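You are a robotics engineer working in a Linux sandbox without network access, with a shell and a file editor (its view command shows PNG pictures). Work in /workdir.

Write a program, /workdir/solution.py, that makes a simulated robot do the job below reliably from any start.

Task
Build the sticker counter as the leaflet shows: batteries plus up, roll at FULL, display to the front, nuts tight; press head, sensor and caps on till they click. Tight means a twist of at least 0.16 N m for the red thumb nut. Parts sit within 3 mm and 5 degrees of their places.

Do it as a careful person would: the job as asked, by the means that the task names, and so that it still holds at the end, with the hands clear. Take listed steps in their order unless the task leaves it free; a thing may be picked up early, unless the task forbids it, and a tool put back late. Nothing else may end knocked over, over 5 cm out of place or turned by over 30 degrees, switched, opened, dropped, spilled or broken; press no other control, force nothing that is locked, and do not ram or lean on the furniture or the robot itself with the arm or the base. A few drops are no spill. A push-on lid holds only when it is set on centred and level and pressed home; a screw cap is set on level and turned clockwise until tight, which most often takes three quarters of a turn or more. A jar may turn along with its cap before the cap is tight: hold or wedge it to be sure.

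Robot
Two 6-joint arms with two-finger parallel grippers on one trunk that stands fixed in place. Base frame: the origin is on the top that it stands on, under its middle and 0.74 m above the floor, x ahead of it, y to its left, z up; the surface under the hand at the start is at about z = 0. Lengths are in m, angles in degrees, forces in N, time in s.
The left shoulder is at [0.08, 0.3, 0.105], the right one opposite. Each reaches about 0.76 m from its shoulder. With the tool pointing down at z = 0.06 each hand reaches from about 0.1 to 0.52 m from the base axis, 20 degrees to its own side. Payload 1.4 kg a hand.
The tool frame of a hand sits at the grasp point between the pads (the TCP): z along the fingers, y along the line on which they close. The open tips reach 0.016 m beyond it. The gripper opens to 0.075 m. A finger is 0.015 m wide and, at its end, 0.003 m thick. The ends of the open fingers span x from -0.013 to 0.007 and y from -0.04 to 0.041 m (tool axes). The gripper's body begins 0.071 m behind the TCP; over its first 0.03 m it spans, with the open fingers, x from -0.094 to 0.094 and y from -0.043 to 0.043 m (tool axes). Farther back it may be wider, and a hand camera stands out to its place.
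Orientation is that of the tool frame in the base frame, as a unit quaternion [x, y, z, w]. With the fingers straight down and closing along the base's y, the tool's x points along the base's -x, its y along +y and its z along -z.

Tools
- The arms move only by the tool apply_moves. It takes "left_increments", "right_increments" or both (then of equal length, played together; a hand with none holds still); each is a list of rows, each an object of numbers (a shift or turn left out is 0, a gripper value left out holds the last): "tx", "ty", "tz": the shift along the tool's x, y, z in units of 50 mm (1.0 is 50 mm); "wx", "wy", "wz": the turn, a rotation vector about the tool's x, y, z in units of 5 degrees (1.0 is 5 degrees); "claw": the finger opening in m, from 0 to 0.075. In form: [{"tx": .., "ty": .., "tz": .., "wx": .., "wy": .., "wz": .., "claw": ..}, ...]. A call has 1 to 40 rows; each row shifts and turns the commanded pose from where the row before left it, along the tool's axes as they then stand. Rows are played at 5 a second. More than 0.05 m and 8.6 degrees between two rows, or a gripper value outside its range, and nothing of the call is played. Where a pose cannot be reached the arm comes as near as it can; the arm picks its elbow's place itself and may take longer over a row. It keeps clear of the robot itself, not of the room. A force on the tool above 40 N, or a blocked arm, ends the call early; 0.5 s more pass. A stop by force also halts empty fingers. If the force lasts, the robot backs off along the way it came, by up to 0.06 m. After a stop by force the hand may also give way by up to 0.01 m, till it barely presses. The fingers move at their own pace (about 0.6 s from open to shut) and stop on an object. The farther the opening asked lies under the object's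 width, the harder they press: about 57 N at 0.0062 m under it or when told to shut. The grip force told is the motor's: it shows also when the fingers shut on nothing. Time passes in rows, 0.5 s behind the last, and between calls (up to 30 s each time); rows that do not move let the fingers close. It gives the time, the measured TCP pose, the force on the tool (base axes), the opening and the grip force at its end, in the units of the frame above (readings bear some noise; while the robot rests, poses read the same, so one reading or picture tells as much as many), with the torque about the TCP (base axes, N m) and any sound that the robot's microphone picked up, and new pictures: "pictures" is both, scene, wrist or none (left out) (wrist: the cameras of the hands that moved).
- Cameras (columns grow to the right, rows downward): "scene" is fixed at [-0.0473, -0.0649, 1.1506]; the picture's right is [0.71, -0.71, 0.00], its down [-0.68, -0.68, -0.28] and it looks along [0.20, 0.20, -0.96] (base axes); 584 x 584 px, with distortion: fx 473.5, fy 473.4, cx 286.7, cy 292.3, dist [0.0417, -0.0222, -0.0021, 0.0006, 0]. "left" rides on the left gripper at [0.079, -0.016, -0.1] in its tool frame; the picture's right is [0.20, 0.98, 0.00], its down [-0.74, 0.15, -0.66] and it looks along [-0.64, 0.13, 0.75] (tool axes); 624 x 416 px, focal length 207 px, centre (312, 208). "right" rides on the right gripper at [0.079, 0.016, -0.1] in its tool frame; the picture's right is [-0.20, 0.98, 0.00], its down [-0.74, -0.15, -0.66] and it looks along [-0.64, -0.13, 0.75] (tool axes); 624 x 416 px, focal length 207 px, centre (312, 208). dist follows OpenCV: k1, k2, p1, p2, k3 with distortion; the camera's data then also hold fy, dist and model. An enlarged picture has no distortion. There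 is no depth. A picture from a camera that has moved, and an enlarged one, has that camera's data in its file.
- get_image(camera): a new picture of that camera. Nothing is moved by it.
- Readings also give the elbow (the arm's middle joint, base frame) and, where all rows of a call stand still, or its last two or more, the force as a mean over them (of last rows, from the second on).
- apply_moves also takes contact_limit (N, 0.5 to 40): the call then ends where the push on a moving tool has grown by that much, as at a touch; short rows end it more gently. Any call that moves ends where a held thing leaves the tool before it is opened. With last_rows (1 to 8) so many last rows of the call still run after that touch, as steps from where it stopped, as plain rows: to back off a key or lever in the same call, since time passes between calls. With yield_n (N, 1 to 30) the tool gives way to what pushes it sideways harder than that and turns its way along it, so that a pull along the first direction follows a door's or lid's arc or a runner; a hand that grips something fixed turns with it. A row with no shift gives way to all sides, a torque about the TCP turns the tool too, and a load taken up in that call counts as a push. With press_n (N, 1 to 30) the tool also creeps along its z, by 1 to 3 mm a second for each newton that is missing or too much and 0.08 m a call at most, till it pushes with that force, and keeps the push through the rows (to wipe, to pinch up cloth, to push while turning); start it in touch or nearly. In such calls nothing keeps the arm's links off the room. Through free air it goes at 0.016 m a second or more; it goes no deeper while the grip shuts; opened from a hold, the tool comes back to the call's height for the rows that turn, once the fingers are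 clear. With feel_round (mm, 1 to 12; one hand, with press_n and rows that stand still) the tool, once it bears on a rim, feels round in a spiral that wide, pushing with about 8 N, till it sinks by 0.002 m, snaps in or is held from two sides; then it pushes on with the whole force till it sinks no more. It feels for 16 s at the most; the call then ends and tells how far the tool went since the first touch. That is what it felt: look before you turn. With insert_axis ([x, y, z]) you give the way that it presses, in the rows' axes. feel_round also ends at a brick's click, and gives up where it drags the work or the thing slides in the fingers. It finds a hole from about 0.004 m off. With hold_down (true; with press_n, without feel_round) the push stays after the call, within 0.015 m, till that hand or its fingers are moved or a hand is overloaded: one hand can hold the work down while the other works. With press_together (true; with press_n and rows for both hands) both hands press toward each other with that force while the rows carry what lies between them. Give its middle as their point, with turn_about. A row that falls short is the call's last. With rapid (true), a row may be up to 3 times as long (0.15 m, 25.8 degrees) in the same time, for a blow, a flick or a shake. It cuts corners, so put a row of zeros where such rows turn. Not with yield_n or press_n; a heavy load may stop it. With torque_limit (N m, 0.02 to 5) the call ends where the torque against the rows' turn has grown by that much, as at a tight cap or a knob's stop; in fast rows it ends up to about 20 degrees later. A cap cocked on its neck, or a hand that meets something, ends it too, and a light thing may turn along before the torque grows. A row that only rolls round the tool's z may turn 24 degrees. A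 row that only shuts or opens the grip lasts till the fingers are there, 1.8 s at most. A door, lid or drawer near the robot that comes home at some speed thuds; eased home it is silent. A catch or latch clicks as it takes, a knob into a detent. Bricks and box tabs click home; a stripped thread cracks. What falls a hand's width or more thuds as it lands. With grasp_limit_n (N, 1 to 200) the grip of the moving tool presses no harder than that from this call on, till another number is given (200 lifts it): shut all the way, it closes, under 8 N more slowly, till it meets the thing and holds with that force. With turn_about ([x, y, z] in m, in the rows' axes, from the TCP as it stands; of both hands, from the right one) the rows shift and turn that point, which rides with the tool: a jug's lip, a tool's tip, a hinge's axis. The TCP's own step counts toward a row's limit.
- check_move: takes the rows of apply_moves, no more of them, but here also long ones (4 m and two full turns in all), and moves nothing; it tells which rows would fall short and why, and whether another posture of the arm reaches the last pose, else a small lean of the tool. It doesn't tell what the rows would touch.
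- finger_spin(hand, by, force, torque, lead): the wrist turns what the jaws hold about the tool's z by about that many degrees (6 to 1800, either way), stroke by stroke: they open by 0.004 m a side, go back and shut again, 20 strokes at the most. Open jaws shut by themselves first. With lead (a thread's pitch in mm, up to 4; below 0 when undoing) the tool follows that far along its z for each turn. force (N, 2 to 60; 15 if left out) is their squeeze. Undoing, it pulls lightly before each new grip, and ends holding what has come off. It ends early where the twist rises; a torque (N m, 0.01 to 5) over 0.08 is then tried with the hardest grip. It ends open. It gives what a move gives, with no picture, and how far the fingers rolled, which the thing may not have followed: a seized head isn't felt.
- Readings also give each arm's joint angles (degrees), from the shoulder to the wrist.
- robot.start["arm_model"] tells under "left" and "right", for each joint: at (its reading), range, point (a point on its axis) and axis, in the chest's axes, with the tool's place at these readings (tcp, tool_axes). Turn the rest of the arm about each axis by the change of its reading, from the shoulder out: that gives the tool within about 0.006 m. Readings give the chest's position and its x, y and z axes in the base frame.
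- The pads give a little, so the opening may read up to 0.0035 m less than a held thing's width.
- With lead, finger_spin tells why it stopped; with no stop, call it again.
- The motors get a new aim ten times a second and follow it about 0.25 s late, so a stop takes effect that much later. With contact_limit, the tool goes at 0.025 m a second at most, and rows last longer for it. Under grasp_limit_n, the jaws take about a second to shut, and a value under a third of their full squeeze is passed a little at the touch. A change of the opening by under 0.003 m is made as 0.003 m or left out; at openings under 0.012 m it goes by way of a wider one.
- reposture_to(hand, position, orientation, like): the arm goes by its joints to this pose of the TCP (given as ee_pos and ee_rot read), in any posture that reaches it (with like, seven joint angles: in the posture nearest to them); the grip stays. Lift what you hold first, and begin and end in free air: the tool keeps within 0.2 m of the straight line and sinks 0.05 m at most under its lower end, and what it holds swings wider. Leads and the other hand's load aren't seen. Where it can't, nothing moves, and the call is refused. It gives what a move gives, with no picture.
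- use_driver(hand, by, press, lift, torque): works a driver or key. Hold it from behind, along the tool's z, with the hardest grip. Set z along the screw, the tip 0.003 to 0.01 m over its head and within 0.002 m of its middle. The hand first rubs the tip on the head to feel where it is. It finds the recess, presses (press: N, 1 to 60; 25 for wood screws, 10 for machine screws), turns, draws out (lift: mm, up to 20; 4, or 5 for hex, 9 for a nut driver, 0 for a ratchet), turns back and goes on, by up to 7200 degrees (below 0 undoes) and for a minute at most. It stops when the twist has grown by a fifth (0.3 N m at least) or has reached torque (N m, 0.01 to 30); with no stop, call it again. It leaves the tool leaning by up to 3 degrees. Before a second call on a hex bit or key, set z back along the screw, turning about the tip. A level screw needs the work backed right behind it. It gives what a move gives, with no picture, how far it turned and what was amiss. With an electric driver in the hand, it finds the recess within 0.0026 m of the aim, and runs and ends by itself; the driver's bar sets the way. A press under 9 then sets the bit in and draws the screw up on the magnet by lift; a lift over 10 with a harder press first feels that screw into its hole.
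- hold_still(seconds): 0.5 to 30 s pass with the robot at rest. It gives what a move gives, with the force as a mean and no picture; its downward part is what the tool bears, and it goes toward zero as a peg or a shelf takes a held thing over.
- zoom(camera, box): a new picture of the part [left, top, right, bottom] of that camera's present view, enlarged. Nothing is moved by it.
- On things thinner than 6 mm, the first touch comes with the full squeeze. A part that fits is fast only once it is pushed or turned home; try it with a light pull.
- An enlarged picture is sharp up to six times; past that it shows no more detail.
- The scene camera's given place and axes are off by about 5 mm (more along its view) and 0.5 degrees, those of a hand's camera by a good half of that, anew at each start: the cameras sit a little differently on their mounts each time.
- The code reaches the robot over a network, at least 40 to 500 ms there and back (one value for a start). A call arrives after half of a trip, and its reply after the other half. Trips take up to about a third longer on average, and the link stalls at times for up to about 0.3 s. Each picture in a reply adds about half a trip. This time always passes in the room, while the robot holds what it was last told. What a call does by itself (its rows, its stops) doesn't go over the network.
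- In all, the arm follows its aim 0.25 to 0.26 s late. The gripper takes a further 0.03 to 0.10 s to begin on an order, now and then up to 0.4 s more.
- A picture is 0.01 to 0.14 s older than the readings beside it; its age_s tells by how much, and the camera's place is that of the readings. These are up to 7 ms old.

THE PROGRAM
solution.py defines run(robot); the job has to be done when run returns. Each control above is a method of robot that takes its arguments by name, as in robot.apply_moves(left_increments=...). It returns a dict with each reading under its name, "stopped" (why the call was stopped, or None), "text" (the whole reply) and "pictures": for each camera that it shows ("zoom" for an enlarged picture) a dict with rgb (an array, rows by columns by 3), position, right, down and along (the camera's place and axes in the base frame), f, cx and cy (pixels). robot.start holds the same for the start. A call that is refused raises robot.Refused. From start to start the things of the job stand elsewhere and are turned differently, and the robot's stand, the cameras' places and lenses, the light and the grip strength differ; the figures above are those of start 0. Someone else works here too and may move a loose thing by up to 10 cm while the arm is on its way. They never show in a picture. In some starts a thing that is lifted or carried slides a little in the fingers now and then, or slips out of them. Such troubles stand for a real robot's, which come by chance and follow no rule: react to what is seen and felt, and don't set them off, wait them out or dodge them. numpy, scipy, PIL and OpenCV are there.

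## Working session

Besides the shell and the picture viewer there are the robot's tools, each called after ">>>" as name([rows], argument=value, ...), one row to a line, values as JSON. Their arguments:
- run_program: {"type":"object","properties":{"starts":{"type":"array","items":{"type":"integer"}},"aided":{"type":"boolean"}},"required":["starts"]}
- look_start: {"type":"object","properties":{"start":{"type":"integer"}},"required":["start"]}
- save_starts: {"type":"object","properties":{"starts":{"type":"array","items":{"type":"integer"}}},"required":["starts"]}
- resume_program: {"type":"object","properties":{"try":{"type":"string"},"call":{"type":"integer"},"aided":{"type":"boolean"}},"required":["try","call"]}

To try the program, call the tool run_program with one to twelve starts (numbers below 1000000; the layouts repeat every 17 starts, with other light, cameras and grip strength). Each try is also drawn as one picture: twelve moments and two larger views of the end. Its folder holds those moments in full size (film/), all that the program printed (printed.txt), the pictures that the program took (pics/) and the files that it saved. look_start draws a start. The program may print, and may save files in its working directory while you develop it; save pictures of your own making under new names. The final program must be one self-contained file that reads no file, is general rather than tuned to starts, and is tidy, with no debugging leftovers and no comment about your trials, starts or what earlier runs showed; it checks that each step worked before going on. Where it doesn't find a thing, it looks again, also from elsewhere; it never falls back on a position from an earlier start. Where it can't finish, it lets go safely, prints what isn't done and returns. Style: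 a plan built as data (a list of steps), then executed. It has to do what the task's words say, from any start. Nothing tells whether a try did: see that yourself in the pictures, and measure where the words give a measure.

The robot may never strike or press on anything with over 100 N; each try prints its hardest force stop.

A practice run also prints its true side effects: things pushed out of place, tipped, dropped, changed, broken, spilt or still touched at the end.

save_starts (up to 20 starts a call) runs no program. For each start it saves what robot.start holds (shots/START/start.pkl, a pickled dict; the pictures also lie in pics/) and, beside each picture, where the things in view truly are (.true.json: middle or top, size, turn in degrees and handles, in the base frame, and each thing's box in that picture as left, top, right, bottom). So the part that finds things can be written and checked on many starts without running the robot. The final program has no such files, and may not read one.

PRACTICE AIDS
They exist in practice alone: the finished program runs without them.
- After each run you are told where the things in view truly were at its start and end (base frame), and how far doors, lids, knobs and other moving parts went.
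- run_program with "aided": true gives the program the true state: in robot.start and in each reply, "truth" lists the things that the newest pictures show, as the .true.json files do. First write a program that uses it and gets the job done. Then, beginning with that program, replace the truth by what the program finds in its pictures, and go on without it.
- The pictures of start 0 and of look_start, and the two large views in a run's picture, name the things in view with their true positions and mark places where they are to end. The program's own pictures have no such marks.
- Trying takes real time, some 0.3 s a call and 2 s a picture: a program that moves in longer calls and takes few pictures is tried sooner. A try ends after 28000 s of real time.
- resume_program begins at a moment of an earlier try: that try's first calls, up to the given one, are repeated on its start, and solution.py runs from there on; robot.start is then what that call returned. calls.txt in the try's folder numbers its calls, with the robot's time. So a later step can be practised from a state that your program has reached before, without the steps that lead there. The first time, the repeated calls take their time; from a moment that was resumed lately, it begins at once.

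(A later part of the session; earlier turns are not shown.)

```bash
cd /workdir; cat src/i_plan.py
```

```text
# ---------------------------------------------------------------- planning routes and grasps

PINCH = np.array([0, 0, 10 * MM])  # where in the tool a part's axis passes
LEANS = np.array([0, 5, 10, 15, 20, 27, 35, 41, 47, 53, 59, -7, -15, -25, -31, -35, -42]) * DEG
YAWS = np.arange(-180, 180, 15) * DEG
PARK = (0.22, 0.31, 0.17, 0, 10)  # where the left hand waits (x, y, z in m, heading and lean in degrees)


def look_pose(side, x, y, z, yaw, lean):
    """A pose of the left hand, mirrored for the right one."""
    return pose(tool_rot(SIDE[side] * yaw * DEG, lean * DEG), (x, SIDE[side] * y, z))


def arm_clearance(world, arm, q, X, but=(), idle=None, low=0.0):
    """How near the wrist and the tool's points X come to anything in each posture q; the fingertips may go lower by low.
    The other hand is at the pose idle, or else parked."""
    if idle is None:
        idle = look_pose("left" if arm.side == "right" else "right", *PARK)
    frames = arm.kinematics.frames(q)
    P = np.concatenate([put_each(frames[-1] @ arm.kinematics.turn, X), put_each(frames[3], WRIST)], -2)
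    over_table = P[..., 2] + np.r_[low * (X[:, 2] > -0.03), np.zeros(len(WRIST))]
    return np.minimum(np.minimum(world.clearance(P, but, [(IDLE_HAND, idle)]), over_table).min(-1), body_gap(arm.side, q))


def can_stand(world, arm, T, gap):
    q = arm.kinematics.joints_for(T)
    return joint_margin(q) > 0 and arm_clearance(world, arm, q, hand_points(0)) > gap


def ways_out(kinematics, q):
    """Postures by which an arm can leave the posture q: raised at the shoulder, or moved up and outward."""
    T = kinematics.pose_at(q)
    out = unit((T[:3, 3] - shoulder(kinematics.side)) * [1, 1, 0])
    moved = [kinematics.joints_for(shifted(T, up * UP + far * out)) for up, far in ((0.08, 0), (0.05, 0.07), (0.12, 0.1))]
    return [q - [0, by * DEG, 0, 0, 0, 0] for by in (0, 6, 12, 20, 30)] + [to if joint_margin(to) > 0 else q for to in moved]


def detours(kinematics, start, end):
    """Series of postures that an arm can pass between two, the plainest first."""
    leave, come = ways_out(kinematics, start), ways_out(kinematics, end)
    folded = np.r_[(start[0] + end[0]) / 2, np.array([-15, 105, 65, 0, 0]) * DEG]
    for middle in ([], [folded]):
        for a, b in ((0, 0), (1, 1), (2, 2), (0, 2), (2, 0), (3, 3), (1, 3), (3, 1), (4, 4), (5, 5), (6, 2), (2, 6), (6, 6), (7, 7)):
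            yield [leave[a], *middle, come[b]]
    dice = np.random.default_rng(0)
    for a, b in dice.integers(len(leave), size=(150, 2)):
        middle = leave[a] + dice.random(6) * (come[b] - leave[a]) + dice.normal(0, 10 * DEG, 6)
        if joint_margin(middle) > 0:
            yield [leave[a], middle, come[b]]


def route(world, arm, goal, width, idle):
    """Joint angles that lead the hand and its load to the goal, clear of all things."""
    start, end = arm.kinematics.joints_for(arm.T), arm.kinematics.joints_for(goal)
    X = np.r_[hand_points(max(width, arm.width)), put(arm.load.grip, arm.load.points()) if arm.load else np.zeros((0, 3))]
    best = (np.inf, 1, None)
    for k, stops in enumerate(detours(arm.kinematics, start, end) if joint_margin(end) > 0 else ()):
        legs = [np.linspace(p, q, 1 + int(np.ceil(abs(q - p).max() / (2 * DEG))))[1:] for p, q in zip([start, *stops], [*stops, end])]
        joints = np.concatenate([[start], *legs])
        gone = np.r_[0, np.cumsum(norm(np.diff(forward(arm.side, joints)[:, :3, 3], axis=0)))]
        for stride in (5, 1):
            some = np.r_[0:len(joints) - 1:stride, -1]
            gap = arm_clearance(world, arm, joints[some], X, idle=idle)
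            need = np.minimum(0.025, np.minimum(gap[0] + 0.2 * gone, gap[-1] + 0.2 * (gone[-1] - gone)) - 0.002)[some]
            danger = max(min(gap[0], gap[-1], 0.005) - gap.min() - 0.002, 0)
            lack = (need - gap).max() + 0.1 * (danger > 0) + danger
            if lack >= best[0]:
                break
        else:
            best = (lack, danger, joints)
        if best[0] <= 0.0001 * k:
            break
    note('   route', k, 'short %.1f ends %.1f %.1f' % (best[0] / MM, gap[0] / MM, gap[-1] / MM))
    if best[1] > 0:
        world.awkward.append(goal)
        raise Awkward("there is no clear way")
    return best[2]


def tool_at(kind, T, spin, lean):
    """The pose of the tool that holds a part at T; spin and lean are its heading and its lean as the part has them."""
    R, (across, along) = tool_rot(spin, lean), abs(np.array([np.sin(lean), np.cos(lean)]))
    height = min(GRASPS[kind].tip + 6 * along + 6.3 * across, KINDS[kind].height - 2 * across**2)
    tool = T @ pose(R, (height if np.cos(lean) > 0 else KINDS[kind].height - height) * MM * UP - R @ PINCH)
    return shifted(tool, max(underside(kind, T) + 2 * MM - put(tool, FINGERTIPS)[:, 2].min(), 0) * UP)


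def stance_costs(world, arm, poses, rise, width, but, least=1.5 * MM):
    """The cost of working at each tool pose and on the way up from it; infinite where that can't be done."""
    heights, X = np.linspace(0, rise, 2 + int(rise / 0.035)), hand_points(width)
    q = arm.kinematics.joints_for(np.stack([shifted(poses, height * UP) for height in heights], 1))
    margin, gap = joint_margin(q).min(1), np.zeros(len(poses))
    able = (margin > 2 * DEG) & (put_each(poses, X)[..., 2].min(1) > 0)
    if able.any():
        gap[able] = arm_clearance(world, arm, q[able], X, but, low=FAR).min(1)
    cost = (3 * ((0.014 - gap).clip(0) / 0.01) ** 2 + ((10 * DEG - margin).clip(0) / (7 * DEG)) ** 2
            + ((q[:, 0, 2] - 137 * DEG).clip(0) / (3 * DEG)) ** 2 + (q[:, 0, 4] / (35 * DEG)) ** 2 + (q[:, 0, 5] / (160 * DEG)) ** 2
            + sum(6 * np.exp(-(((poses - T)[:, :2] / [0.5, 0.5, 0.5, 0.03]) ** 2).sum((1, 2))) for T in world.awkward))
    return np.where(able & (gap > least), cost, np.inf)


def width_of(kind, face):
    widths = GRASPS[kind].widths
    return widths[face % len(widths)] * MM


def lift_of(kind, T):
    """How far the hand goes straight down to a part at T, and up again; from the base, the part has to clear the spindles."""
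    if not stands(T):
        return 0.04 + underside(kind, T) / 2
    return max((KINDS[kind].height - GRASPS[kind].tip + 15) * MM, 0.035, (0.108 - T[2, 3]) * (T[2, 3] > 0.012))


def slack_of(kind, T):
    """How far askew a part may be put down and still fall into the pose T."""
    half = half_size(kind)
    return min(0.6 * np.arctan2(half[1], half[2]), 20 * DEG) if abs(T[2, 2]) > 0.5 else 20 * DEG


# A way to hold a part at the pose rest: the arm's number, the face of the part that the hand heads for and the hand's
# lean; slack: by how much the lean of the grip in which the part comes may differ; width: the part's between the
# fingers; opening: that of the fingers round it; tool: the tool's pose on the part.
STANCE = np.dtype([("cost", float), ("arm", int), ("face", int), ("lean", float), ("slack", float), ("width", float),
                   ("opening", float), ("rest", float, (4, 4)), ("tool", float, (4, 4))])


def stances(world, arms, part, T, rise=None):
    """The good ways to hold a part that rests at T or, with a rise, is fitted there: the best for each arm, face and lean."""
    kind, up, found = part.kind, T[2, :3], []
    if kind in BOXES:
        choices = [(face, [face * np.pi / 2]) for face in range(4)]
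    else:
        choices = [(0, YAWS)] if abs(up[2]) > 0.97 else [(0, [np.arctan2(up[1], up[0]) + turn]) for turn in (0, np.pi)]
    for face, spins in choices:
        ahead, across, _ = up @ rot(UP * spins[0])
        if abs(across) > 0.25:
            continue
        leans = LEANS if rise is None else LEANS[abs(LEANS) < 48 * DEG]
        own_leans = wrap(leans - np.arctan2(ahead * (len(spins) == 1), up[2]))
        poses = np.array([[tool_at(kind, T, spin, lean) for spin in spins] for lean in own_leans])
        width, slack = width_of(kind, face), slack_of(kind, T) if rise is None else 0
        opening = min(width + (PLAY if rise is None else RELEASE), 0.075)
        for a, arm in enumerate(arms):
            costs = stance_costs(world, arm, np.concatenate(poses), rise or lift_of(kind, T), opening, [part]).reshape(len(leans), -1)
            costs += (leans[:, None] / (50 * DEG if rise is None else 12 * DEG)) ** 2
            found += [(cost.min(), a, face, lean, slack, width, opening, T, inv(T) @ tools[cost.argmin()])
                      for cost, lean, tools in zip(costs, own_leans, poses) if np.isfinite(cost.min())]
    return np.array(found, STANCE).view(np.recarray)


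def cramped_stances(world, arms, part):
    """Ways to get hold of a part that is hemmed in, the best first: by any two sides, near its top, also off its middle."""
    kind, T, found = part.kind, part.T, []
    middle, top = middle_of(kind, T), extent(kind, T, UP)
    any_way = kind not in BOXES and abs(T[2, 2]) > 0.9
    axis = T[:3, 2 if abs(T[2, 2]) < 0.5 else 0]
    for yaw in YAWS if any_way else np.arctan2(axis[1], axis[0]) + np.arange(4) * np.pi / 2:
        ahead, across = rot(UP * yaw).T[:2]
        width = width_of(kind, 0) if any_way else 2 * extent(kind, T, across)
        flank = kind not in BOXES and abs(ahead @ T[:3, 2]) > 0.7
        slide = 0.6 * extent(kind, T, ahead) * (flank or kind in BOXES)
        pinch = middle + UP * max(min(3 * MM, top) if flank else top - 4 * MM, 8 * MM - top)
        choices = grid(np.unique([-slide, 0, slide]), np.array([0, 15, 30, 45, -15, -30]) * DEG)
        poses = np.array([pose(tool_rot(yaw, lean), pinch + by * ahead - tool_rot(yaw, lean) @ PINCH) for by, lean in choices])
        for a, arm in enumerate(arms if width < 0.068 else ()):
            costs = stance_costs(world, arm, poses, lift_of(kind, T), width + RELEASE, [part], -2 * MM)
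            costs += ((choices / [0.03, 50 * DEG]) ** 2).sum(1)
            if np.isfinite(costs.min()):
                found.append((costs.min(), a, -1, 0, 0, width, width + RELEASE, T, inv(T) @ poses[costs.argmin()]))
    return np.array(sorted(found, key=lambda stance: stance[0]), STANCE).view(np.recarray)


def joined(lists):
    return np.concatenate([np.zeros(0, STANCE), *lists]).view(np.recarray)


Carry = namedtuple("Carry", "cost start end")


def best_carry(starts, ends):
    if not len(starts) or not len(ends):
        return Carry(np.inf, None, None)
    askew = abs(wrap(starts.lean[:, None] - ends.lean)) / (ends.slack + 2 * DEG)
    fits = (starts.arm[:, None] == ends.arm) & (starts.face[:, None] == ends.face) & (askew <= 1)
    cost = np.where(fits, starts.cost[:, None] + ends.cost + 3 * askew, np.inf)
    i, j = np.unravel_index(cost.argmin(), cost.shape)
    return Carry(cost[i, j], starts[i], ends[j])


def free_spots(world, part, goal, count):
    """Roomy places on the table that the arm nearest to the part and the one nearest to its goal reach well."""
    X = grid(np.arange(0.1, 0.56, 0.01), np.arange(-0.6, 0.6, 0.01), [0.008])
    radius = part.radius if stands(part.T) else max(half_size(part.kind))
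    around = X[:, None] + np.r_[circle(12) * (radius + 0.005), circle(6) * radius / 2]
    room = world.clearance(around, [part]).min(1)
    merit = np.where((room > 0.012) & world.bare[cell_of(around)].all(1), room, -np.inf)
    for end, easy in ((part.T, 0.42), (goal, 0.36)):
        out = norm((X - shoulder("left" if end[1, 3] > 0 else "right"))[:, :2])
        merit -= 0.25 * ((out - easy).clip(0) + (0.22 - out).clip(0)) + 0.01 * norm(X - end[:3, 3])
    for _ in range(count):
        spot = X[merit.argmax()]
        if np.isfinite(merit.max()):
            yield spot * [1, 1, 0]
        merit[norm(X - spot) < 0.05] = -np.inf


def halts(world, arms, part, goal, tipped):
    """The stances at places on the table where a part can be put down on its way: standing or, if tipped, lying too."""
    poses = [T for k, spot in enumerate(free_spots(world, part, goal, 6))
             for way in rests(part.kind, spot, 30, 5 * (tipped and k < 2 and part.kind not in DISCS)) for T in way if T[2, 2] > -0.5]
    return [halt for halt in (stances(world, arms, part, T) for T in poses) if len(halt)]


def carry_aside(world, arms, part, start):
    """The carry that takes a part to a free spot as it lies."""
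    poses = np.array([settled(part.kind, upright(0, 0, 0, yaw) @ start.rest, spot)
                      for spot in free_spots(world, part, world.base.T, 4) for yaw in YAWS[::2]])
    if not len(poses):
        return Carry(np.inf, None, None)
    costs = stance_costs(world, arms[start.arm], poses @ start.tool, lift_of(part.kind, poses[0]), start.opening, [part])
    end = joined([[start]])[0]
    end.rest, end.slack = poses[costs.argmin()], 20 * DEG
    return Carry(start.cost + costs.min(), start, end)


def plan_carry(world, arms, part, goal, rise):
    """The first carry of the best series that takes a part to its goal, however it lies."""
    ways = [part.T]
    if part.kind in TUBES and not stands(part.T):
        ways.append(overturned(part.kind, part.T))
    starts, last = joined(stances(world, arms, part, T) for T in ways), stances(world, arms, part, goal, rise)
    best = best_carry(starts, last)
    note('   direct %.1f' % best.cost, len(starts), len(last))
    for tipped in (False, True)[:1 + (not stands(part.T))]:
        if best.cost > (30 if tipped else 6) and len(starts) and len(last):
            stops, ends = halts(world, arms, part, goal, tipped), last
            for _ in range(1 + (not stands(part.T)) + tipped):
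                onward = [halt.copy() for halt in stops]
                for halt in onward:
                    halt.cost += 3 + best_carry(halt, ends).cost
                ends = joined([last] + [halt[np.isfinite(halt.cost)] for halt in onward])
            best = best_carry(starts, ends)
    if np.isinf(best.cost) and len(last):
        aside = [carry_aside(world, arms, part, start) for start in cramped_stances(world, arms, part)[:4]]
        best = min([best, *aside], key=lambda carry: carry.cost)
    if np.isinf(best.cost):
        raise DeadEnd(f"no hand can bring the {part.kind} to its place")
    note('   chosen %.1f' % best.cost, *[f'{arms[s.arm].side} f{s.face} {heading(s.rest @ s.tool) / DEG:.0f} {s.lean / DEG:.0f}' for s in best[1:]], best.end.rest[:3, 3] / MM, best.end.rest[:3, 2])
    return best


def plan_unload(world, arms, arm):
    """The stance in which a held part is best put down, which may be where it was picked up."""
    part, origin = arm.load, arm.load.stance.rest
    back = [stances(world, arms, part, origin)] if underside(part.kind, origin) < 0.01 and world.bare[cell_of(origin[:3, 3])] else []
    held = joined([[part.stance]])
    held.lean = np.arctan2(-part.grip[0, 2], -part.grip[2, 2])
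    for tipped in (False, True) if part.stance.face >= 0 else ():
        ends = joined(back + halts(world, arms, part, world.base.T, tipped))
        ends.cost += 15 * norm(ends.rest[:, :2, 3] - arm.T[:2, 3])
        best = best_carry(held, ends)
        if np.isfinite(best.cost):
            return best.end
    aside = carry_aside(world, arms, part, part.stance)
    if np.isinf(aside.cost):
        raise Setback(f"there is no place to put the {part.kind} down")
    return aside.end


def plan_strokes(world, arms, nut, T):
    """The arm and the lean that turn a nut at T farthest in one go, and the headings on the way, clockwise."""
    runs = []
    for arm, lean in itertools.product(arms, LEANS[:8]):
        out = T[:3, 3] - shoulder(arm.side)
        yaws = np.arctan2(out[1], out[0]) - heading(T) + np.arange(112, -113, -8) * DEG
        poses = np.array([tool_at("nut", T, yaw, lean) for yaw in yaws])
        able = stance_costs(world, arm, poses, 0.03, width_of("nut", 0) + RELEASE, [nut]) < 6
        runs += [(arm, lean, yaws[list(run)]) for ok, run in itertools.groupby(range(len(yaws)), lambda k: able[k]) if ok]
    runs = [run for run in runs if len(run[2]) > 4]
    if not runs:
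        raise Setback("no hand can turn the nut")
    return max(runs, key=lambda run: np.ptp(run[2]) * (1 - run[1]))


def viewpoint(world, arms, place, radius, along=None):
    """An arm and a tool pose that give a good look at a place, if asked along a given direction or against it."""
    best = (np.inf, None, None)
    choices = grid(YAWS, np.array([0, 15, 30]) * DEG, [-0.03, 0.03, 0.09, 0.16], [0.11, 0.15, 0.19])
    poses = np.array([pose(tool_rot(yaw, lean), place * [1, 1, 0] + rot(UP * yaw) @ [-back, 0, z]) for yaw, lean, back, z in choices])
    for arm in (arm for arm in arms if arm.load is None):
        eyes, q = poses @ arm.kinematics.mount, arm.kinematics.joints_for(poses)
        sight = place - eyes[:, :3, 3]
        X = put_each(np.linalg.inv(eyes), np.r_[[place], place + radius * grid(*[[-1, 1]] * 3)])
        shown = arm.lens.inside(arm.lens.pixels(X), 10)
        able = shown[:, 0] & (X[:, 0, 1] < 0.02 * X[:, 0, 2]) & (joint_margin(q) > 4 * DEG)
        if able.any():
            rays = place - np.linspace(0.04, 0.12, 9)[:, None] * unit(sight)[:, None]
            cost = norm(sight) / 0.04 + (sight[:, :2] ** 2).sum(1) / sight[:, 2] ** 2 + 6 * (~shown).mean(1)
            cost += 4 * (world.clearance(rays).min(1) < 0.003) + (0 if along is None else 12 * (1 - abs(unit(sight) @ along)))
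            able[able] = arm_clearance(world, arm, q[able], hand_points(0)) > 0.025
            k = np.where(able, cost, np.inf).argmin()
            if able[k] and cost[k] < best[0]:
                best = (cost[k], arm, poses[k])
    return best[1:]
```

```bash
cd /workdir; cat src/j_eyes.py
```

```text
# ---------------------------------------------------------------- looking round

# Where the left hand looks from (x, y, z in m, heading and lean in degrees); the right one mirrors it.
LOOKS = [(0.26, 0.30, 0.16, 75, 0), (0.245, 0.31, 0.15, 110, 0), (0.30, 0.30, 0.155, 20, 0), (0.40, 0.29, 0.16, 15, 15),
         (0.38, 0.17, 0.155, -15, 15), (0.27, 0.24, 0.16, -35, 0), (0.26, 0.07, 0.16, -55, 8), (0.22, 0.20, 0.16, -95, 0)]
FIND_ORDER = ("platter", "flange", "roll", "head", "sensor", "nut", "battery", "core", "bush", "cap", "roller")
LIKELY, SURE = 0.33, 0.62  # scores of a part seen from afar
SHELVES = (0.02, 0.036, 0.073)  # where on the base a part can land: on the plate, a platter or a flange


def display_evidence(head, view):
    """Above 0 if the view shows the head's display on its -y face, below 0 if on the other."""
    eye = put(inv(head.T), view.T[:3, 3])
    side = np.sign(eye[1])
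    tones = []
    for low, high in ((42, 54), (8, 28)):
        X = put(head.T, grid(np.linspace(-17, 17, 12), [15.5 * side], np.linspace(low, high, 5)) * MM)
        X = X[view.shows(X)]
        if len(X) < 25:
            return 0.0
        colour = np.log(view.sample(view.project(X)[None])[0] + 4)
        tones.append(np.median(colour[:, 1] - colour[:, 2]))
    sight = eye - [0, 0.0155 * side, 0.048]
    pixels = 0.02 * view.f / norm(sight) * abs(unit(sight)[1])
    note('   display', view.arm.side, side, '%.2f px %.0f' % (tones[0] - tones[1], pixels))
    return -side * np.clip((tones[0] - tones[1] - 0.1) / 0.08, -1, 1) * np.clip((pixels - 4) / 10, 0, 2)


class Eyes:
    """Moves the hands about and keeps the world up to date with what their cameras see."""

    def __init__(self, robot):
        self.arms = [Arm(robot, side) for side in SIDE]
        self.world = World()
        self.leads, self.mistaken, self.last_seen = {}, [], {}
        self.upset = False  # whether the part that is sought may have fallen over

    def travel(self, arm, goal, width=None):
        """Takes a hand to a pose; the other one first gets out of the way."""
        other = next(a for a in self.arms if a is not arm)
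        for mover, idle, to, claw in ((other, arm, look_pose(other.side, *PARK), 0.0), (arm, other, goal, width)):
            if mover is arm or norm(mover.T[:3, 3] - to[:3, 3]) > 0.03:
                joints = route(self.world, mover, to, claw or 0.0, idle.T)
                mover.way_in = to[:3, 3]
                if not mover.follow(joints, 0.025 if mover.load else 0.04, claw=claw):
                    raise Setback(f"the {mover.side} arm was stopped on its way")

    def picture(self, arm, around=None):
        view = arm.picture(around)
        view.white = table_colour(view, self.world.screens(), arm.white)
        return view

    def sweep(self):
        """Whole views of the empty hands from all the lookouts that are clear."""
        views = []
        for arm, look in itertools.product(self.arms, LOOKS):
            T = look_pose(arm.side, *look)
            if arm.load is None and can_stand(self.world, arm, T, 0.012):
                self.travel(arm, T, 0.0)
                views.append(self.picture(arm))
        return views

    def find_mounts(self):
        """Measures where each camera sits on its hand."""
        for arm in self.arms:
            best = (0, arm.kinematics.mount)
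            for look in (LOOKS[2], LOOKS[5], LOOKS[0], LOOKS[7]):
                self.travel(arm, look_pose(arm.side, *look), 0.075)
                view = arm.picture(put(arm.T, grid([0.0], [-0.056, 0.056], [-0.03, 0.025])))
                view.screens = []
                best = max(best, (fit_mount(arm.kinematics, view, arm.width), arm.kinematics.mount), key=lambda b: b[0])
                note('   mount', arm.side, '%.2f' % best[0], (arm.kinematics.mount - arm.kinematics.told_mount)[:3, 3] / MM)
                if best[0] > 0.8:
                    break
            arm.kinematics.mount = best[1]

    def calibrate(self, views):
        """Finds the base, and with it as the landmark how the arms' readings err."""
        guess = guess_base(views)
        near = [view for view in views if len(outline(BASE, guess, view).X) > 60]
        ways = [(T, [search_base(view, T) for view in near]) for T in (guess, guess @ upright(0, 0, 0, np.pi))]
        T, fits = max(ways, key=lambda way: sum(fit.support * fit.count for fit in way[1]))
        base = Thing("base", T)
        for _ in range(3):
            sightings = [sighting(view.arm.kinematics, view, base, fit, spread(0.1, 0.2))
                         for view, fit in zip(near, fits) if fit.support > 0.5 and fit.count > 50]
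            if len({s.kinematics for s in sightings}) < 2:
                raise Setback("the base was not seen with both hands")
            misses = adjust(sightings, 8)
            for view in views:
                view.T = view.arm.kinematics.camera(view)
            near, fits = views, [fit_edges(BASE, base.T, [view], spread(2, 10), (8, 4, 2, 1)) for view in views]
        note('   base', base.T[:2, 3] / MM, heading(base.T) / DEG, ''.join(s.kinematics.side[0] for s in sightings), misses.round())
        self.world.base = base
        for arm in self.arms:
            own = [view for view in views if view.arm is arm]
            arm.white = np.median([table_colour(view, self.world.screens()) for view in own], 0)
            for view in own:
                view.white = table_colour(view, self.world.screens(), arm.white)

    def survey(self):
        """Measures the arms and finds the base and the parts."""
        self.world, self.mistaken = World(), []
        self.find_mounts()
        views = self.sweep()
        self.calibrate(views)
        self.world.learn(views)
        if self.take_stock(views, FIND_ORDER, 10):
            self.world.clutter = self.world.unexplained() & ~self.world.bare

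    def find_base(self):
        """Looks all round for a base that has been moved."""
        world, views = self.world, self.sweep()
        guess = guess_base(views)
        fits = [fit_edges(world.assembly(), T, views, spread([0.3, 0.3, 4], [20, 20, 2]), (16, 8, 4, 2, 1))
                for T in (world.base.T, guess, guess @ upright(0, 0, 0, np.pi))]
        fit = max(fits, key=lambda fit: fit.support)
        note('   find base', [round(f.support, 2) for f in fits], fit.T[:3, 3] / MM, heading(fit.T) / DEG)
        if fit.support < 0.3:
            raise Setback("the base was not found")
        world.move_base(fit.T)
        world.learn(views)
        world.chart()

    def missing(self, kinds):
        return [kind for kind in kinds for _ in range(KINDS[kind].count - sum(p.kind == kind for p in self.world.parts))]

    def chance(self, level):
        """A map of how likely a part that is not known yet rests at a level."""
        world = self.world
        chance = (reach_to(MAP) < 0.7) & (MAP[..., 0] > 0) & ~world.clutter & ~world.footprints(0.003, level + 0.004)
        return chance * (opened(world.footprints(0.002, level - 0.002), 0.012) if level
                         else np.where(grown(~world.broad, 0.005), 1, 0.3))

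    def detect(self, kinds, views, newest, place=None):
        """Adds the missing parts that the newest views suggest, or that are near a place, if all the views bear it out."""
        world, falls = self.world, 3 * self.upset
        for kind, wanted in Counter(self.missing(kinds)).items():
            guesses = self.leads.pop(kind, [])
            if place is not None:
                guesses.append(appraise(kind, rests(kind, place, 10, falls), newest[-1:], world.screens(), 0.03))
            for level in (0.0, *SHELVES)[:4 if self.upset else 1]:
                chance = self.chance(level)
                for tipped in (False, True)[:1 + self.upset] if newest and chance.any() else ():
                    for k, spot in enumerate(proposals(kind, newest, world.unexplained(), chance, level, tipped)):
                        sure = [middle_of(kind, guess.T) for guess in guesses if guess.score > SURE]
                        if k > 2 * wanted and len(sure) >= wanted:
                            break
                        if all(norm((spot - middle)[:2]) > (KINDS[kind].radius + 10) * MM for middle in sure):
                            guesses.append(appraise(kind, rests(kind, spot, 10, falls * tipped)[tipped:], views, world.screens()))
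            for guess in sorted((guess for guess in guesses if guess.score > LIKELY), key=lambda guess: -guess.score):
                middle = middle_of(kind, guess.T)
                if kind not in self.missing(kinds):
                    self.leads.setdefault(kind, []).append(guess)
                elif world.admits(kind, guess.T) and not any(kind == k and norm(middle - p) < 0.018 for k, p in self.mistaken):
                    world.parts.append(Thing(kind, guess.T, guess.score * (0.5 if self.upset else 1)))
                    note('   found', kind, middle / MM, guess.T[:3, 2], '%.2f' % guess.score)
        world.chart()

    def look_at(self, place, radius, along=None):
        """A whole and an enlarged view of a place from near by; none if no hand gets there."""
        arm, T = viewpoint(self.world, self.arms, place, radius / 2, along)
        note('   look at', place / MM, arm and arm.side)
        if arm is None:
            return []
        self.travel(arm, T, 0.0)
        views = [self.picture(arm), self.picture(arm, place + radius * grid(*[[-0.8, 0.8]] * 3))]
        self.world.learn(views[:1])
        return views

    def inspect(self, part):
        """Takes a close look at a doubtful part, at a fallen one from two sides, and forgets it if it isn't there."""
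        world, kind, middle = self.world, part.kind, middle_of(part.kind, part.T)
        views, T, along, fallen = [], part.T, None, self.upset or not stands(part.T)
        for _ in range(1 + fallen):
            views += self.look_at(middle_of(kind, T), max(part.radius, part.height / 3) + 0.035, along)
            place = np.r_[middle_of(kind, T)[:2], round(underside(kind, T), 3)]
            score, support, T = appraise(kind, [[T], *rests(kind, place, 10, 5 * fallen)], views[1::2], world.screens([part]), 0.015)
            note('   inspect', kind, middle / MM, '%.2f -> %.2f sup %.2f' % (part.score, score, support), (middle_of(kind, T) - middle) / MM, T[:3, 2])
            for view in views[-1:]: dev.show(view, [(part.model, T)])
            there = (score > 0.4 and support > 0.5) if fallen else (score > 0.5 or (score > 0.2 and support > 0.5))
            if not there:
                break
            along = unit(np.cross(UP, middle - views[0].T[:3, 3]))
        world.parts.remove(part)
        if there and world.admits(kind, T):
            part.T, part.score = T, 1.0
            world.parts.append(part)
            if fallen and kind not in TUBES + DISCS:
                self.find_ends(part, views[1::2])
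        else:
            self.mistaken.append((kind, middle))
        return views

    def take_stock(self, views, kinds, looks):
        """Finds the parts of some kinds in the views and, if need be, by so many more looks at what is unexplained or unseen."""
        world, newest, place = self.world, views, None
        untried = (reach_to(MAP) < 0.66) & (reach_to(MAP) > 0.08) & (MAP[..., 0] > 0.05)
        self.leads = {}
        world.chart()
        while looks >= 0:
            self.detect(kinds, views, newest, place)
            doubtful = [part for part in world.loose() if part.score < SURE]
            newest, place, looks = [view for part in doubtful for view in self.inspect(part)], None, looks - (0.5 if doubtful else 1)
            views = views + newest
            if not self.missing(kinds):
                break
            if not doubtful and looks >= 0:
                while not newest and untried.any():
                    unseen = (0.1 + (~world.bare & grown(world.bare, 0.025))) * (1.02 - world.seen) ** 2 * np.where(world.broad, 0.1, 1)
                    interest = (cv2.GaussianBlur(0.1 * unseen, (0, 0), 0.015 / CELL)
                                + cv2.GaussianBlur(np.float32(world.unexplained()), (0, 0), 0.005 / CELL) * (0.8 - reach_to(MAP)))
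                    place = MAP[np.unravel_index((interest * untried).argmax(), interest.shape)]
                    untried &= norm(MAP - place) > 0.05
                    newest = self.look_at(place + 0.02 * UP, 0.07)
                views, looks = views + newest, looks if newest else -1
        world.chart()
        world.confirm()
        for head in world.loose("head") if "head" in kinds else ():
            self.find_display(head, views)
        return not self.missing(kinds)

    def search(self, kind):
        """Looks for a part that has gone astray: round the place where it was last, then everywhere."""
        self.world.start_afresh()
        self.mistaken = []
        views = [view for along in (None, *np.eye(3)[:2]) if kind in self.last_seen
                 for view in self.look_at(self.last_seen[kind] * [1, 1, 0] + 0.02 * UP, 0.11, along)]
        if not (views and self.take_stock(views, [kind], 1)):
            more, self.upset = self.sweep(), kind in self.last_seen
            self.world.learn(more)
            self.take_stock(views + more, [kind], 10)

    def find_ends(self, part, views):
        """Turns the frame of a part that has fallen so that its ends are the right way round."""
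        others = self.world.screens([part])
        evidence = sum(end_evidence(part.kind, part.T, view, others) for view in views)
        if abs(evidence) < 0.15:
            along = None if abs(part.T[2, 2]) > 0.5 else part.T[:3, 2]
            for view in self.look_at(middle_of(part.kind, part.T), max(half_size(part.kind)) + 0.02, along)[1:]:
                evidence += end_evidence(part.kind, part.T, view, others)
        if evidence < -0.05 * part.T[2, 2]:
            part.T = overturned(part.kind, part.T)

    def find_display(self, head, views):
        """Turns the frame of a standing head so that its display is on the -y face."""
        if not stands(head.T):
            return
        evidence = sum(display_evidence(head, view) for view in views)
        if abs(evidence) < 1:
            evidence += sum(display_evidence(head, view) for view in self.look_at(put(head.T, UP * 0.04), 0.05, head.T[:3, 1]))
        if evidence < 0:
            head.T = head.T @ upright(0, 0, 0, np.pi)
        note('   head', head.T[:2, 3] / MM, heading(head.T) / DEG, 'evidence %.1f' % evidence)
```

```bash
cd /workdir; cat src/k_job.py src/l_run.py
```

```text
# ---------------------------------------------------------------- the job

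# at: the place on the base; gates: the heights of the part's foot at which it has to pass something; seat: that at
# which it is home (all mm); finish: what is left to do there.
Step = namedtuple("Step", "name kind at gates seat finish")
PLAN = (
    [Step(f"battery {k + 1}", "battery", at, (45.6,), 20.5, "set") for k, at in enumerate(CELLS)]
    + [Step("sensor", "sensor", SOCKET, (29.5,), 20, "click"), Step("head", "head", HOLDER, (71, 45.6), 20, "click")]
    + [Step(f"bush {k + 1}", "bush", at, (100, 85.3), 20, "set") for k, at in enumerate(SPINDLES)]
    + [Step(f"platter {k + 1}", "platter", at, (100, 85.3), 32, "set") for k, at in enumerate(SPINDLES)]
    + [Step("full roll", "roll", SPINDLES[0], (100, 68), 36, "set"), Step("empty core", "core", SPINDLES[1], (100, 68), 36, "set")]
    + [Step(f"flange {k + 1}", "flange", at, (100, 85.3), 70, "set") for k, at in enumerate(SPINDLES)]
    + [Step(f"nut {k + 1}", "nut", at, (100,), 86, "tighten") for k, at in enumerate(SPINDLES)]
    + [Step(f"roller {k + 1}", "roller", at, (78,), 34, "set") for k, at in enumerate(PINS)]
    + [Step(f"cap {k + 1}", "cap", at, (78,), 70, "click") for k, at in enumerate(PINS)]
)
# Ever wider guesses at how a part has moved in the fingers (degrees about their line, mm along the tool's x and z),
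# and the fit that is good enough to stop at.
SLIDES = [(grid([0], [0, -2, 2], [0, -2, 2]), 0.6), (grid([0], [-8, -5, -2, 2, 5, 8], [-2, 1, 4, 7, 10]), 0.6),
          (grid(np.arange(-24, 25, 7), [0], [0, 4]), 0.42), (grid(np.arange(-90, 91, 9), [-5, 0, 5], [0, 4, 8]), 0)]
# Where else the base may be, to a hand's measure (mm), and how widely it is sought from there.
BASE_SHIFTS = [(0, 0, 1), (5, 0, 1), (-5, 0, 1), (0, 5, 1), (0, -5, 1), (0, 0, 3)]
HOVER = 8 * MM
TRIES = 10
PITCH = 1.3  # of the nuts' thread (mm a turn)
SNUG, TIGHT = 0.2, 0.38  # the twists (N m) at which a nut is at its seat and, with the joints' friction, surely tight


def on_axis(step, height, spin=0.0):
    """The pose on the base of a step's part with its foot at a height (mm)."""
    return upright(*np.multiply([*step.at, height], MM), spin)


def rise_of(step):
    """How far the hand goes straight up from a part that it has fitted."""
    return max((step.gates[0] - step.seat) * MM + HOVER, lift_of(step.kind, np.eye(4)))


class Job(Eyes):
    def __init__(self, robot):
        super().__init__(robot)
        self.fitted = {}
        self.subject = None  # the loose or held part of the step at hand

    def choose(self, step):
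        """The loose part for a step, so that it and its like travel least."""
        parts = self.world.loose(step.kind)
        goals = [(self.world.base.T @ on_axis(s, s.seat))[:3, 3] for s in PLAN[PLAN.index(step):] if s.kind == step.kind]
        if not parts:
            raise DeadEnd(f"no {step.kind} was found")
        return min(itertools.permutations(parts),
                   key=lambda row: sum(norm(p.T[:3, 3] - g) ** 2 for p, g in zip(row, goals)) - (row[0].T[2, 3] > 0.012))[0]

    def pick(self, part, stance):
        arm, kind = self.arms[stance.arm], part.kind
        part.T, lift = stance.rest, lift_of(kind, stance.rest) * UP
        self.travel(arm, shifted(part.T @ stance.tool, lift), min(stance.opening, 0.075))
        view = self.picture(arm, part.box(0.012))
        fit = observe(kind, part.T, view, 0.01, self.world.screens([part])).fit
        note('   hover', '0 sup %.2f' % fit.support, (fit.T - part.T)[:3, 3] / MM, untwist(inv(part.T) @ fit.T)[:3] / DEG)
        dev.show(view, [(part.model, fit.T)])
        if fit.support < 0.25:
            raise PartMoved(f"the {kind} is not where it was")
        T = fit.T
        if not stands(T):  # one view tells the depth of a fallen part poorly
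            rise, sight = (middle_of(kind, T) - middle_of(kind, part.T))[2], view.T[:3, 3] - middle_of(kind, T)
            T = shifted(T, sight / sight[2] * (np.clip(rise, -4 * MM, 6 * MM) - rise))
        grasp = T @ stance.tool
        self.world.awkward.append(grasp)
        for goal, options in ((shifted(grasp, lift), {}), (shifted(grasp, 2 * MM * UP), {"contact_limit": 6})):
            if not arm.move(goal, **options):
                raise Setback(f"the fingers met something on their way to the {kind}")
            if arm.short and norm((arm.T - goal)[:3, 3]) > min(2 + 2 * len(self.world.awkward), 9) * MM:
                raise Awkward(f"the hand can't get to the {kind} this way")
        arm.settle(grasp[:3, 3], 0.8 * MM)
        arm.grip(0.0, grasp_limit_n=GRASPS[kind].force)
        note('   gripped', arm.width / MM, 'F', arm.force)
        if abs(arm.width - stance.width + 0.001) > 0.004:
            raise Setback(f"the fingers missed the {kind}")
        self.world.awkward.pop()
        part.grip, part.stance, part.width, arm.load = inv(arm.T) @ T, stance, arm.width, part
        part.grip[1, 3] -= middle_of(kind, part.grip)[1]
        arm.shift(lift)
        arm.recentre()

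    def measure_load(self, arm, view):
        """Finds how the part sits in the fingers; it may have slid or swung there."""
        part, tool, pinch = arm.load, view.T @ inv(arm.kinematics.mount), pose(None, PINCH)
        A = adjoint(inv(pinch) @ part.grip)
        prior = A.T @ spread([0.4, 1.5, 0.6], [2.5, 0.6, 2]) @ A
        best = (-1, None)
        for slides, enough in SLIDES:
            for swing, x, z in slides:
                T = tool @ pinch @ pose(rot([0, swing * DEG, 0]), (x * MM, 0, z * MM)) @ inv(pinch) @ part.grip
                fit = fit_part(part.kind, T, view, prior, (3, 2, 1))
                best = max(best, (fit.support - 0.002 * norm([min(abs(swing), 30), x, z]), fit), key=lambda b: b[0])
            if best[0] > enough:
                break
        note('   in hand', 'sup %.2f n %d' % (best[1].support, best[1].count), untwist(inv(pinch) @ inv(tool) @ best[1].T @ inv(part.grip) @ pinch) / np.repeat([DEG, MM], 3), len(slides))
        part.grip = inv(tool) @ best[1].T
        part.T = arm.T @ part.grip

    def put_down(self, arm, stance):
        """Lays or stands the held part on the table."""
        part, kind = arm.load, arm.load.kind
        lift = lift_of(kind, stance.rest) * UP
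        self.travel(arm, shifted(stance.rest @ stance.tool, lift))
        part.T = arm.T @ part.grip
        view = arm.picture(part.box(0.006))
        self.measure_load(arm, view)
        dev.show(view, [(part.model, part.T)])
        askew = turn_onto(part.T[:3, 2], stance.rest[:3, 2])
        if norm(askew) > stance.slack + 12 * DEG:
            raise Setback(f"the {kind} has swung in the fingers")
        if norm(askew) > stance.slack + 2 * DEG:
            arm.move(pose(rot(askew - unit(askew) * stance.slack) @ arm.T[:3, :3], arm.T[:3, 3]))
        for limit in (4, 8):
            arm.shift(-(underside(kind, arm.T @ part.grip) + 8 * MM) * UP, 0.003, contact_limit=limit)
            note('   down at %.1f askew %.0f' % (underside(kind, arm.T @ part.grip) / MM, norm(askew) / DEG))
            if underside(kind, arm.T @ part.grip) < 8 * MM:
                self.let_go(arm, lift)
                part.T = settled(kind, part.T, middle_of(kind, part.T) * [1, 1, 0])
                return
        self.world.bare &= norm((MAP - part.T[:3, 3])[..., :2]) > 0.04
        raise Setback(f"the place for the {kind} is taken")

    def let_go(self, arm, lift):
        part = arm.load
        arm.ease()
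        part.T, part.grip, arm.load = arm.T @ part.grip, None, None
        arm.grip(arm.width + RELEASE)
        arm.shift(lift)
        arm.recentre()

    def sight_base(self, views, held=(), last=None):
        """The pose of the base in the measure of the hand that took the views, the first of which is a whole one.
        last: where that hand saw it just before."""
        world, best = self.world, Fit(None, None, 0, 0)
        model, others = world.assembly(), [(part.model, part.T) for part in [*world.loose(), *held]]
        for x, y, leeway in BASE_SHIFTS:
            T = (world.base.T if last is None else last) @ upright(x * MM, y * MM)
            rough = fit_edges(model, T, views[:1], spread(leeway, 4 * leeway), (8, 4, 2) if leeway == 1 else (20, 12, 6, 3), others)
            best = max(best, fit_edges(model, rough.T, views, spread(0.5, 2), (3, 2, 1), others), key=lambda fit: fit.support)
            if best.support > 0.62:
                break
        note('   base', 'sup %.2f n %d' % (best.support, best.count), untwist(inv(world.base.T) @ best.T) / np.repeat([DEG, MM], 3), x, y, leeway)
        for view in views[1:]: dev.show(view, others[len(others) - len(held):] + [(model, best.T)])
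        if best.support < 0.35:
            raise BaseMoved("the base is not where it was")
        return best.T

    def look_down(self, arm, last=None):
        """Measures the held part and, in the same view, the base under it."""
        part = arm.load
        part.T = arm.T @ part.grip
        views = [arm.picture(), arm.picture(np.r_[part.box(0.004), [part.T[:3, 3] - 0.035 * UP]])]
        self.measure_load(arm, views[1])
        if not stands(part.T):
            raise Setback(f"the {part.kind} has swung in the fingers")
        return self.sight_base(views, [part], last)

    def lower(self, arm, step, base):
        """Threads the held part through its gates till it is home or sure to slide there.  Returns the base's pose as last seen."""
        part, gates, misses, jams = arm.load, list(step.gates), 0, 0
        spin = 0 if part.kind in BOXES else heading(inv(base) @ arm.T @ part.grip)
        home = step.seat + 2.5 if step.finish == "set" else step.gates[-1] - 3

        def tool(z):
            return base @ on_axis(step, z, spin) @ inv(part.grip)

        def height():
            return put(inv(base), (arm.T @ part.grip)[:3, 3])[2] / MM

        def say(what): off = inv(base @ on_axis(step, 0)) @ arm.T @ part.grip; note('   %s %.1f' % (what, height()), off[:2, 3] / MM, 'tilt', off[:2, 2] / DEG, 'F', arm.force, 'w %.1f' % (arm.width / MM))
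        while misses < 15 and jams < 4:
            last = len(gates) == 1
            if misses % 5 < 2:
                arm.move(tool(gates[0] + 3))
                if last and not misses + jams:
                    base = self.look_down(arm, base)
                arm.settle(tool(gates[0] + 2.5)[:3, 3], 0.5 * MM if last else 1.0 * MM)
                say('over')
            else:
                arm.rub(tool(gates[0])[:3, 3], (0.7 * (misses % 5) - 0.1) * (1 + 0.35 * (misses // 5)) * MM)
                say('rubbed')
            way = ((step.seat - 6 if last else gates[1] + 3) - height()) * MM * base[:3, 2]
            if arm.shift(way, 0.002, contact_limit=5) and not last:
                gates, misses = gates[1:], 0
                continue
            say('stopped at')
            if home < height() and (misses % 5 in (0, 4) or height() < gates[0] - 1.5):
                base = self.look_down(arm, base)
                say('seen')
            if home < height() < gates[0] - 1.5:
                arm.press(10, 4)
                arm.ease()
                say('pushed to')
            if height() <= home or (jams and step.finish == "set" and height() < step.gates[-1] - 5):
                return base
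            if height() < gates[0] - 1.5:
                gates = [height(), *[gate for gate in gates[1:] if gate < height() - 4]]
                misses, jams = 0, jams + 1
            else:
                misses += 1
        raise Setback(f"the {part.kind} did not go in")

    def click(self, arm, step):
        """Presses the held part on till it clicks."""
        for force in (28, 28, 30):
            if "snap" not in arm.sounds:
                arm.press(force, 10)
                arm.ease()
        if "snap" not in arm.sounds:
            raise Setback(f"the {step.kind} did not click")

    def height_of(self, step, part, view, base, heights):
        """The height (mm), near one of the heights, at which a view shows a part in a step's place; infinite if it doesn't."""
        others = self.world.screens([part])
        prior = spread([0.3, 0.3, 1], [0.8, 0.8, 3])
        fit = max((fit_part(part.kind, base @ on_axis(step, z), view, prior, (3, 2, 1), others) for z in heights),
                  key=lambda fit: fit.support)
        note('   placed', 'sup %.2f n %d col %.2f' % (fit.support, fit.count, match(part.kind, fit.T, np.zeros((1, 3)), view, others).score[0]), put(inv(base @ on_axis(step, step.seat)), fit.T[:3, 3]) / MM)
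        dev.show(view, [(part.model, fit.T)])
        return put(inv(base), fit.T[:3, 3])[2] / MM if fit.support > 0.42 else np.inf

    def take_as_fitted(self, step, part, height):
        """Books a part that was seen at a height in a step's place, if that is low enough."""
        if height < (step.gates[0] if step.finish == "tighten" else step.seat + 4):
            self.fitted[step], self.subject = part, None
            part.seat = on_axis(step, height if step.finish == "tighten" else step.seat)
            self.world.move_base(self.world.base.T)
        return step in self.fitted

    def insert(self, step, stance):
        arm, part = self.arms[stance.arm], self.subject
        hover = (step.gates[0] - step.seat) * MM + HOVER
        self.travel(arm, shifted(stance.rest @ stance.tool, hover * UP))
        arm.sounds = ""
        base = self.lower(arm, step, self.look_down(arm))
        self.world.move_base(base)
        if step.finish == "click":
            self.click(arm, step)
            part.clicked = True
        self.let_go(arm, rise_of(step) * UP)
        near = put(inv(base), part.T[:3, 3])[2] / MM if step.finish == "tighten" else step.seat
        height = self.height_of(step, part, self.picture(arm, part.box(0.012)), base, near + np.array([0, -3, 3]))
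        if not self.take_as_fitted(step, part, height):
            raise Setback(f"the {part.kind} is not seen in its place")

    def tighten(self, step):
        """Screws a nut down stroke by stroke, tightens it in small steps, and sees that it is at its seat."""
        nut, opening = self.fitted[step], width_of("nut", 0) + RELEASE
        arm, lean, spins = plan_strokes(self.world, self.arms, nut, self.world.base.T @ on_axis(step, step.seat))
        note('   strokes', arm.side, lean / DEG, spins[[0, -1]] / DEG)
        base, middle = self.world.base.T, len(spins) // 2

        def tool(above, spin):
            return tool_at("nut", base @ on_axis(step, step.seat + above), spin, lean)

        self.travel(arm, tool(30, spins[middle]), opening)
        base = self.sight_base([arm.picture(), arm.picture(nut.box(0.03))])
        arm.move(tool(30, spins[middle]))
        if not arm.move(tool(3, spins[middle]), contact_limit=8):
            raise Setback("the fingers met something on their way to the nut")
        reached, snug, tight = middle, False, False
        for _ in range(int(24 * np.pi / np.ptp(spins))):
            arm.play([arm.aim_for(tool(3, spin)) for spin in spins[reached::-1]])
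            arm.recentre()
            arm.settle(tool(3, spins[0])[:3, 3], 1.2 * MM)
            arm.grip(0.0, grasp_limit_n=40 if snug else 20)
            if abs(arm.width - width_of("nut", 0)) > 4 * MM:
                raise Setback("the fingers missed the nut")
            turns = np.arange(3, 90, 3) * DEG if snug else spins[0] - spins[1:]
            aims = [arm.aim_for(tool(2.5 - PITCH * turn / (2 * np.pi), spins[0] - turn)) for turn in turns[turns <= np.ptp(spins)]]
            if snug:
                snug = tight = arm.wring(aims, TIGHT)
            else:
                snug = not arm.play(aims, torque_limit=SNUG)
            reached = int(abs(wrap(spins - heading(inv(base) @ arm.T) + np.pi)).argmin())
            note('   stroke', reached, 'twist %.2f' % arm.twist, (arm.T - tool(3, spins[reached]))[:3, 3] / MM, arm.force)
            arm.grip(opening)
            if tight:
                break
        arm.play([arm.aim_for(tool(4, spin)) for spin in np.linspace(spins[reached], spins[middle], abs(reached - middle) + 1)])
        arm.move(tool(30, spins[middle]))
        views = [arm.picture(), self.picture(arm, nut.box(0.03))]
        nut.seat = on_axis(step, step.seat)
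        self.world.move_base(base)
        height = self.height_of(step, nut, views[1], self.sight_base(views, last=base), step.seat + np.arange(0, 11, 2.5))
        if not tight or height > step.seat + 3:
            raise Setback("the nut is not tight")

    def bring(self, step):
        """Takes a part to its place, by way of the table if one grasp won't do."""
        part = self.subject = self.choose(step)
        for _ in range(6):
            goal = self.world.base.T @ on_axis(step, step.seat)
            carry = plan_carry(self.world, self.arms, part, goal, rise_of(step))
            self.pick(part, carry.start)
            if np.array_equal(carry.end.rest, goal):
                return self.insert(step, carry.end)
            self.put_down(self.arms[carry.end.arm], carry.end)
            if not stands(carry.start.rest):
                views = self.inspect(part)
                if part not in self.world.parts:
                    break
                if part.kind == "head":
                    self.find_display(part, views)
        raise Setback(f"the {part.kind} is not ready to be fitted")

    def check_place(self, step, part):
        """Looks from two sides whether a part is on the axis of its step, and books it there."""
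        for along in self.world.base.T[:3, 1::-1].T:
            views = self.look_at(put(self.world.base.T @ on_axis(step, step.seat), 0.7 * part.height * UP), part.radius + 0.04, along)
            if views:
                base = self.sight_base(views)
                height = self.height_of(step, part, views[1], base, np.arange(step.seat, step.gates[0], 3.5))
                if np.isfinite(height):
                    part.T = self.world.base.T @ on_axis(step, height)
                    self.world.parts.append(part)
                    if step.finish != "click" or part.clicked:
                        self.take_as_fitted(step, part, height)
                    return True
        return False

    def empty_hands(self):
        """Backs both hands out and puts down what they still hold."""
        for arm in self.arms:
            if arm.load:
                arm.load.T = arm.T @ arm.load.grip
            arm.back_out()
        for arm in self.arms:
            if arm.load:
                self.put_down(arm, plan_unload(self.world, self.arms, arm))

    def recover(self, step, setback):
        """Empties the hands and finds out where the base and the step's part are now."""
        world, part = self.world, self.subject
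        if isinstance(setback, BaseMoved):
            for arm in self.arms:
                arm.back_out()
            self.find_base()
        was_held = any(arm.holds() for arm in self.arms)
        self.empty_hands()
        if was_held or step in self.fitted or isinstance(setback, Awkward):
            return
        self.upset = part is not None and not (isinstance(setback, PartMoved) and stands(part.T))
        if part in world.parts:
            part.grip, self.last_seen[part.kind] = None, middle_of(part.kind, part.T)
            world.parts.remove(part)
            if norm((inv(world.base.T @ on_axis(step, 0)) @ part.T)[:2, 3]) < 0.03 and self.check_place(step, part):
                return
        self.search(step.kind)

    def do(self, step):
        if step not in self.fitted:
            self.bring(step)
        if step.finish == "tighten":
            self.tighten(step)

    def persist(self, step):
        """Does a step, and after a setback recovers and tries again, unless it gets nowhere.  Tells whether it was done."""
        self.subject, self.world.awkward, setbacks = None, [], []
        while len(setbacks) < TRIES and sum(isinstance(setback, DeadEnd) for setback in setbacks) < 4:
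            try:
                if setbacks:
                    self.recover(step, setbacks[-1])
                self.do(step)
                return True
            except Setback as setback:
                setbacks.append(setback)
                print(f"{step.name}: {setback}")
                dev.setback(self, step, setback)
        return False

    def leave(self):
        """Lets go of everything and takes the hands out of the way."""
        for _ in range(3):
            try:
                self.empty_hands()
                for arm in self.arms:
                    self.travel(arm, look_pose(arm.side, *PARK), 0.0)
                return
            except Setback as setback:
                print(f"leaving: {setback}")


def run(robot):
    job, steps = Job(robot), list(PLAN)
    for _ in range(3):
        try:
            job.survey()
            break
        except Setback as setback:
            print(f"survey: {setback}")
    while job.world.base is not None and steps and job.persist(steps[0]):
        print(f"{steps.pop(0).name}: done")
    job.leave()
    print("Not done: " + ", ".join(step.name for step in steps) if steps else "The sticker counter is built.")
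```

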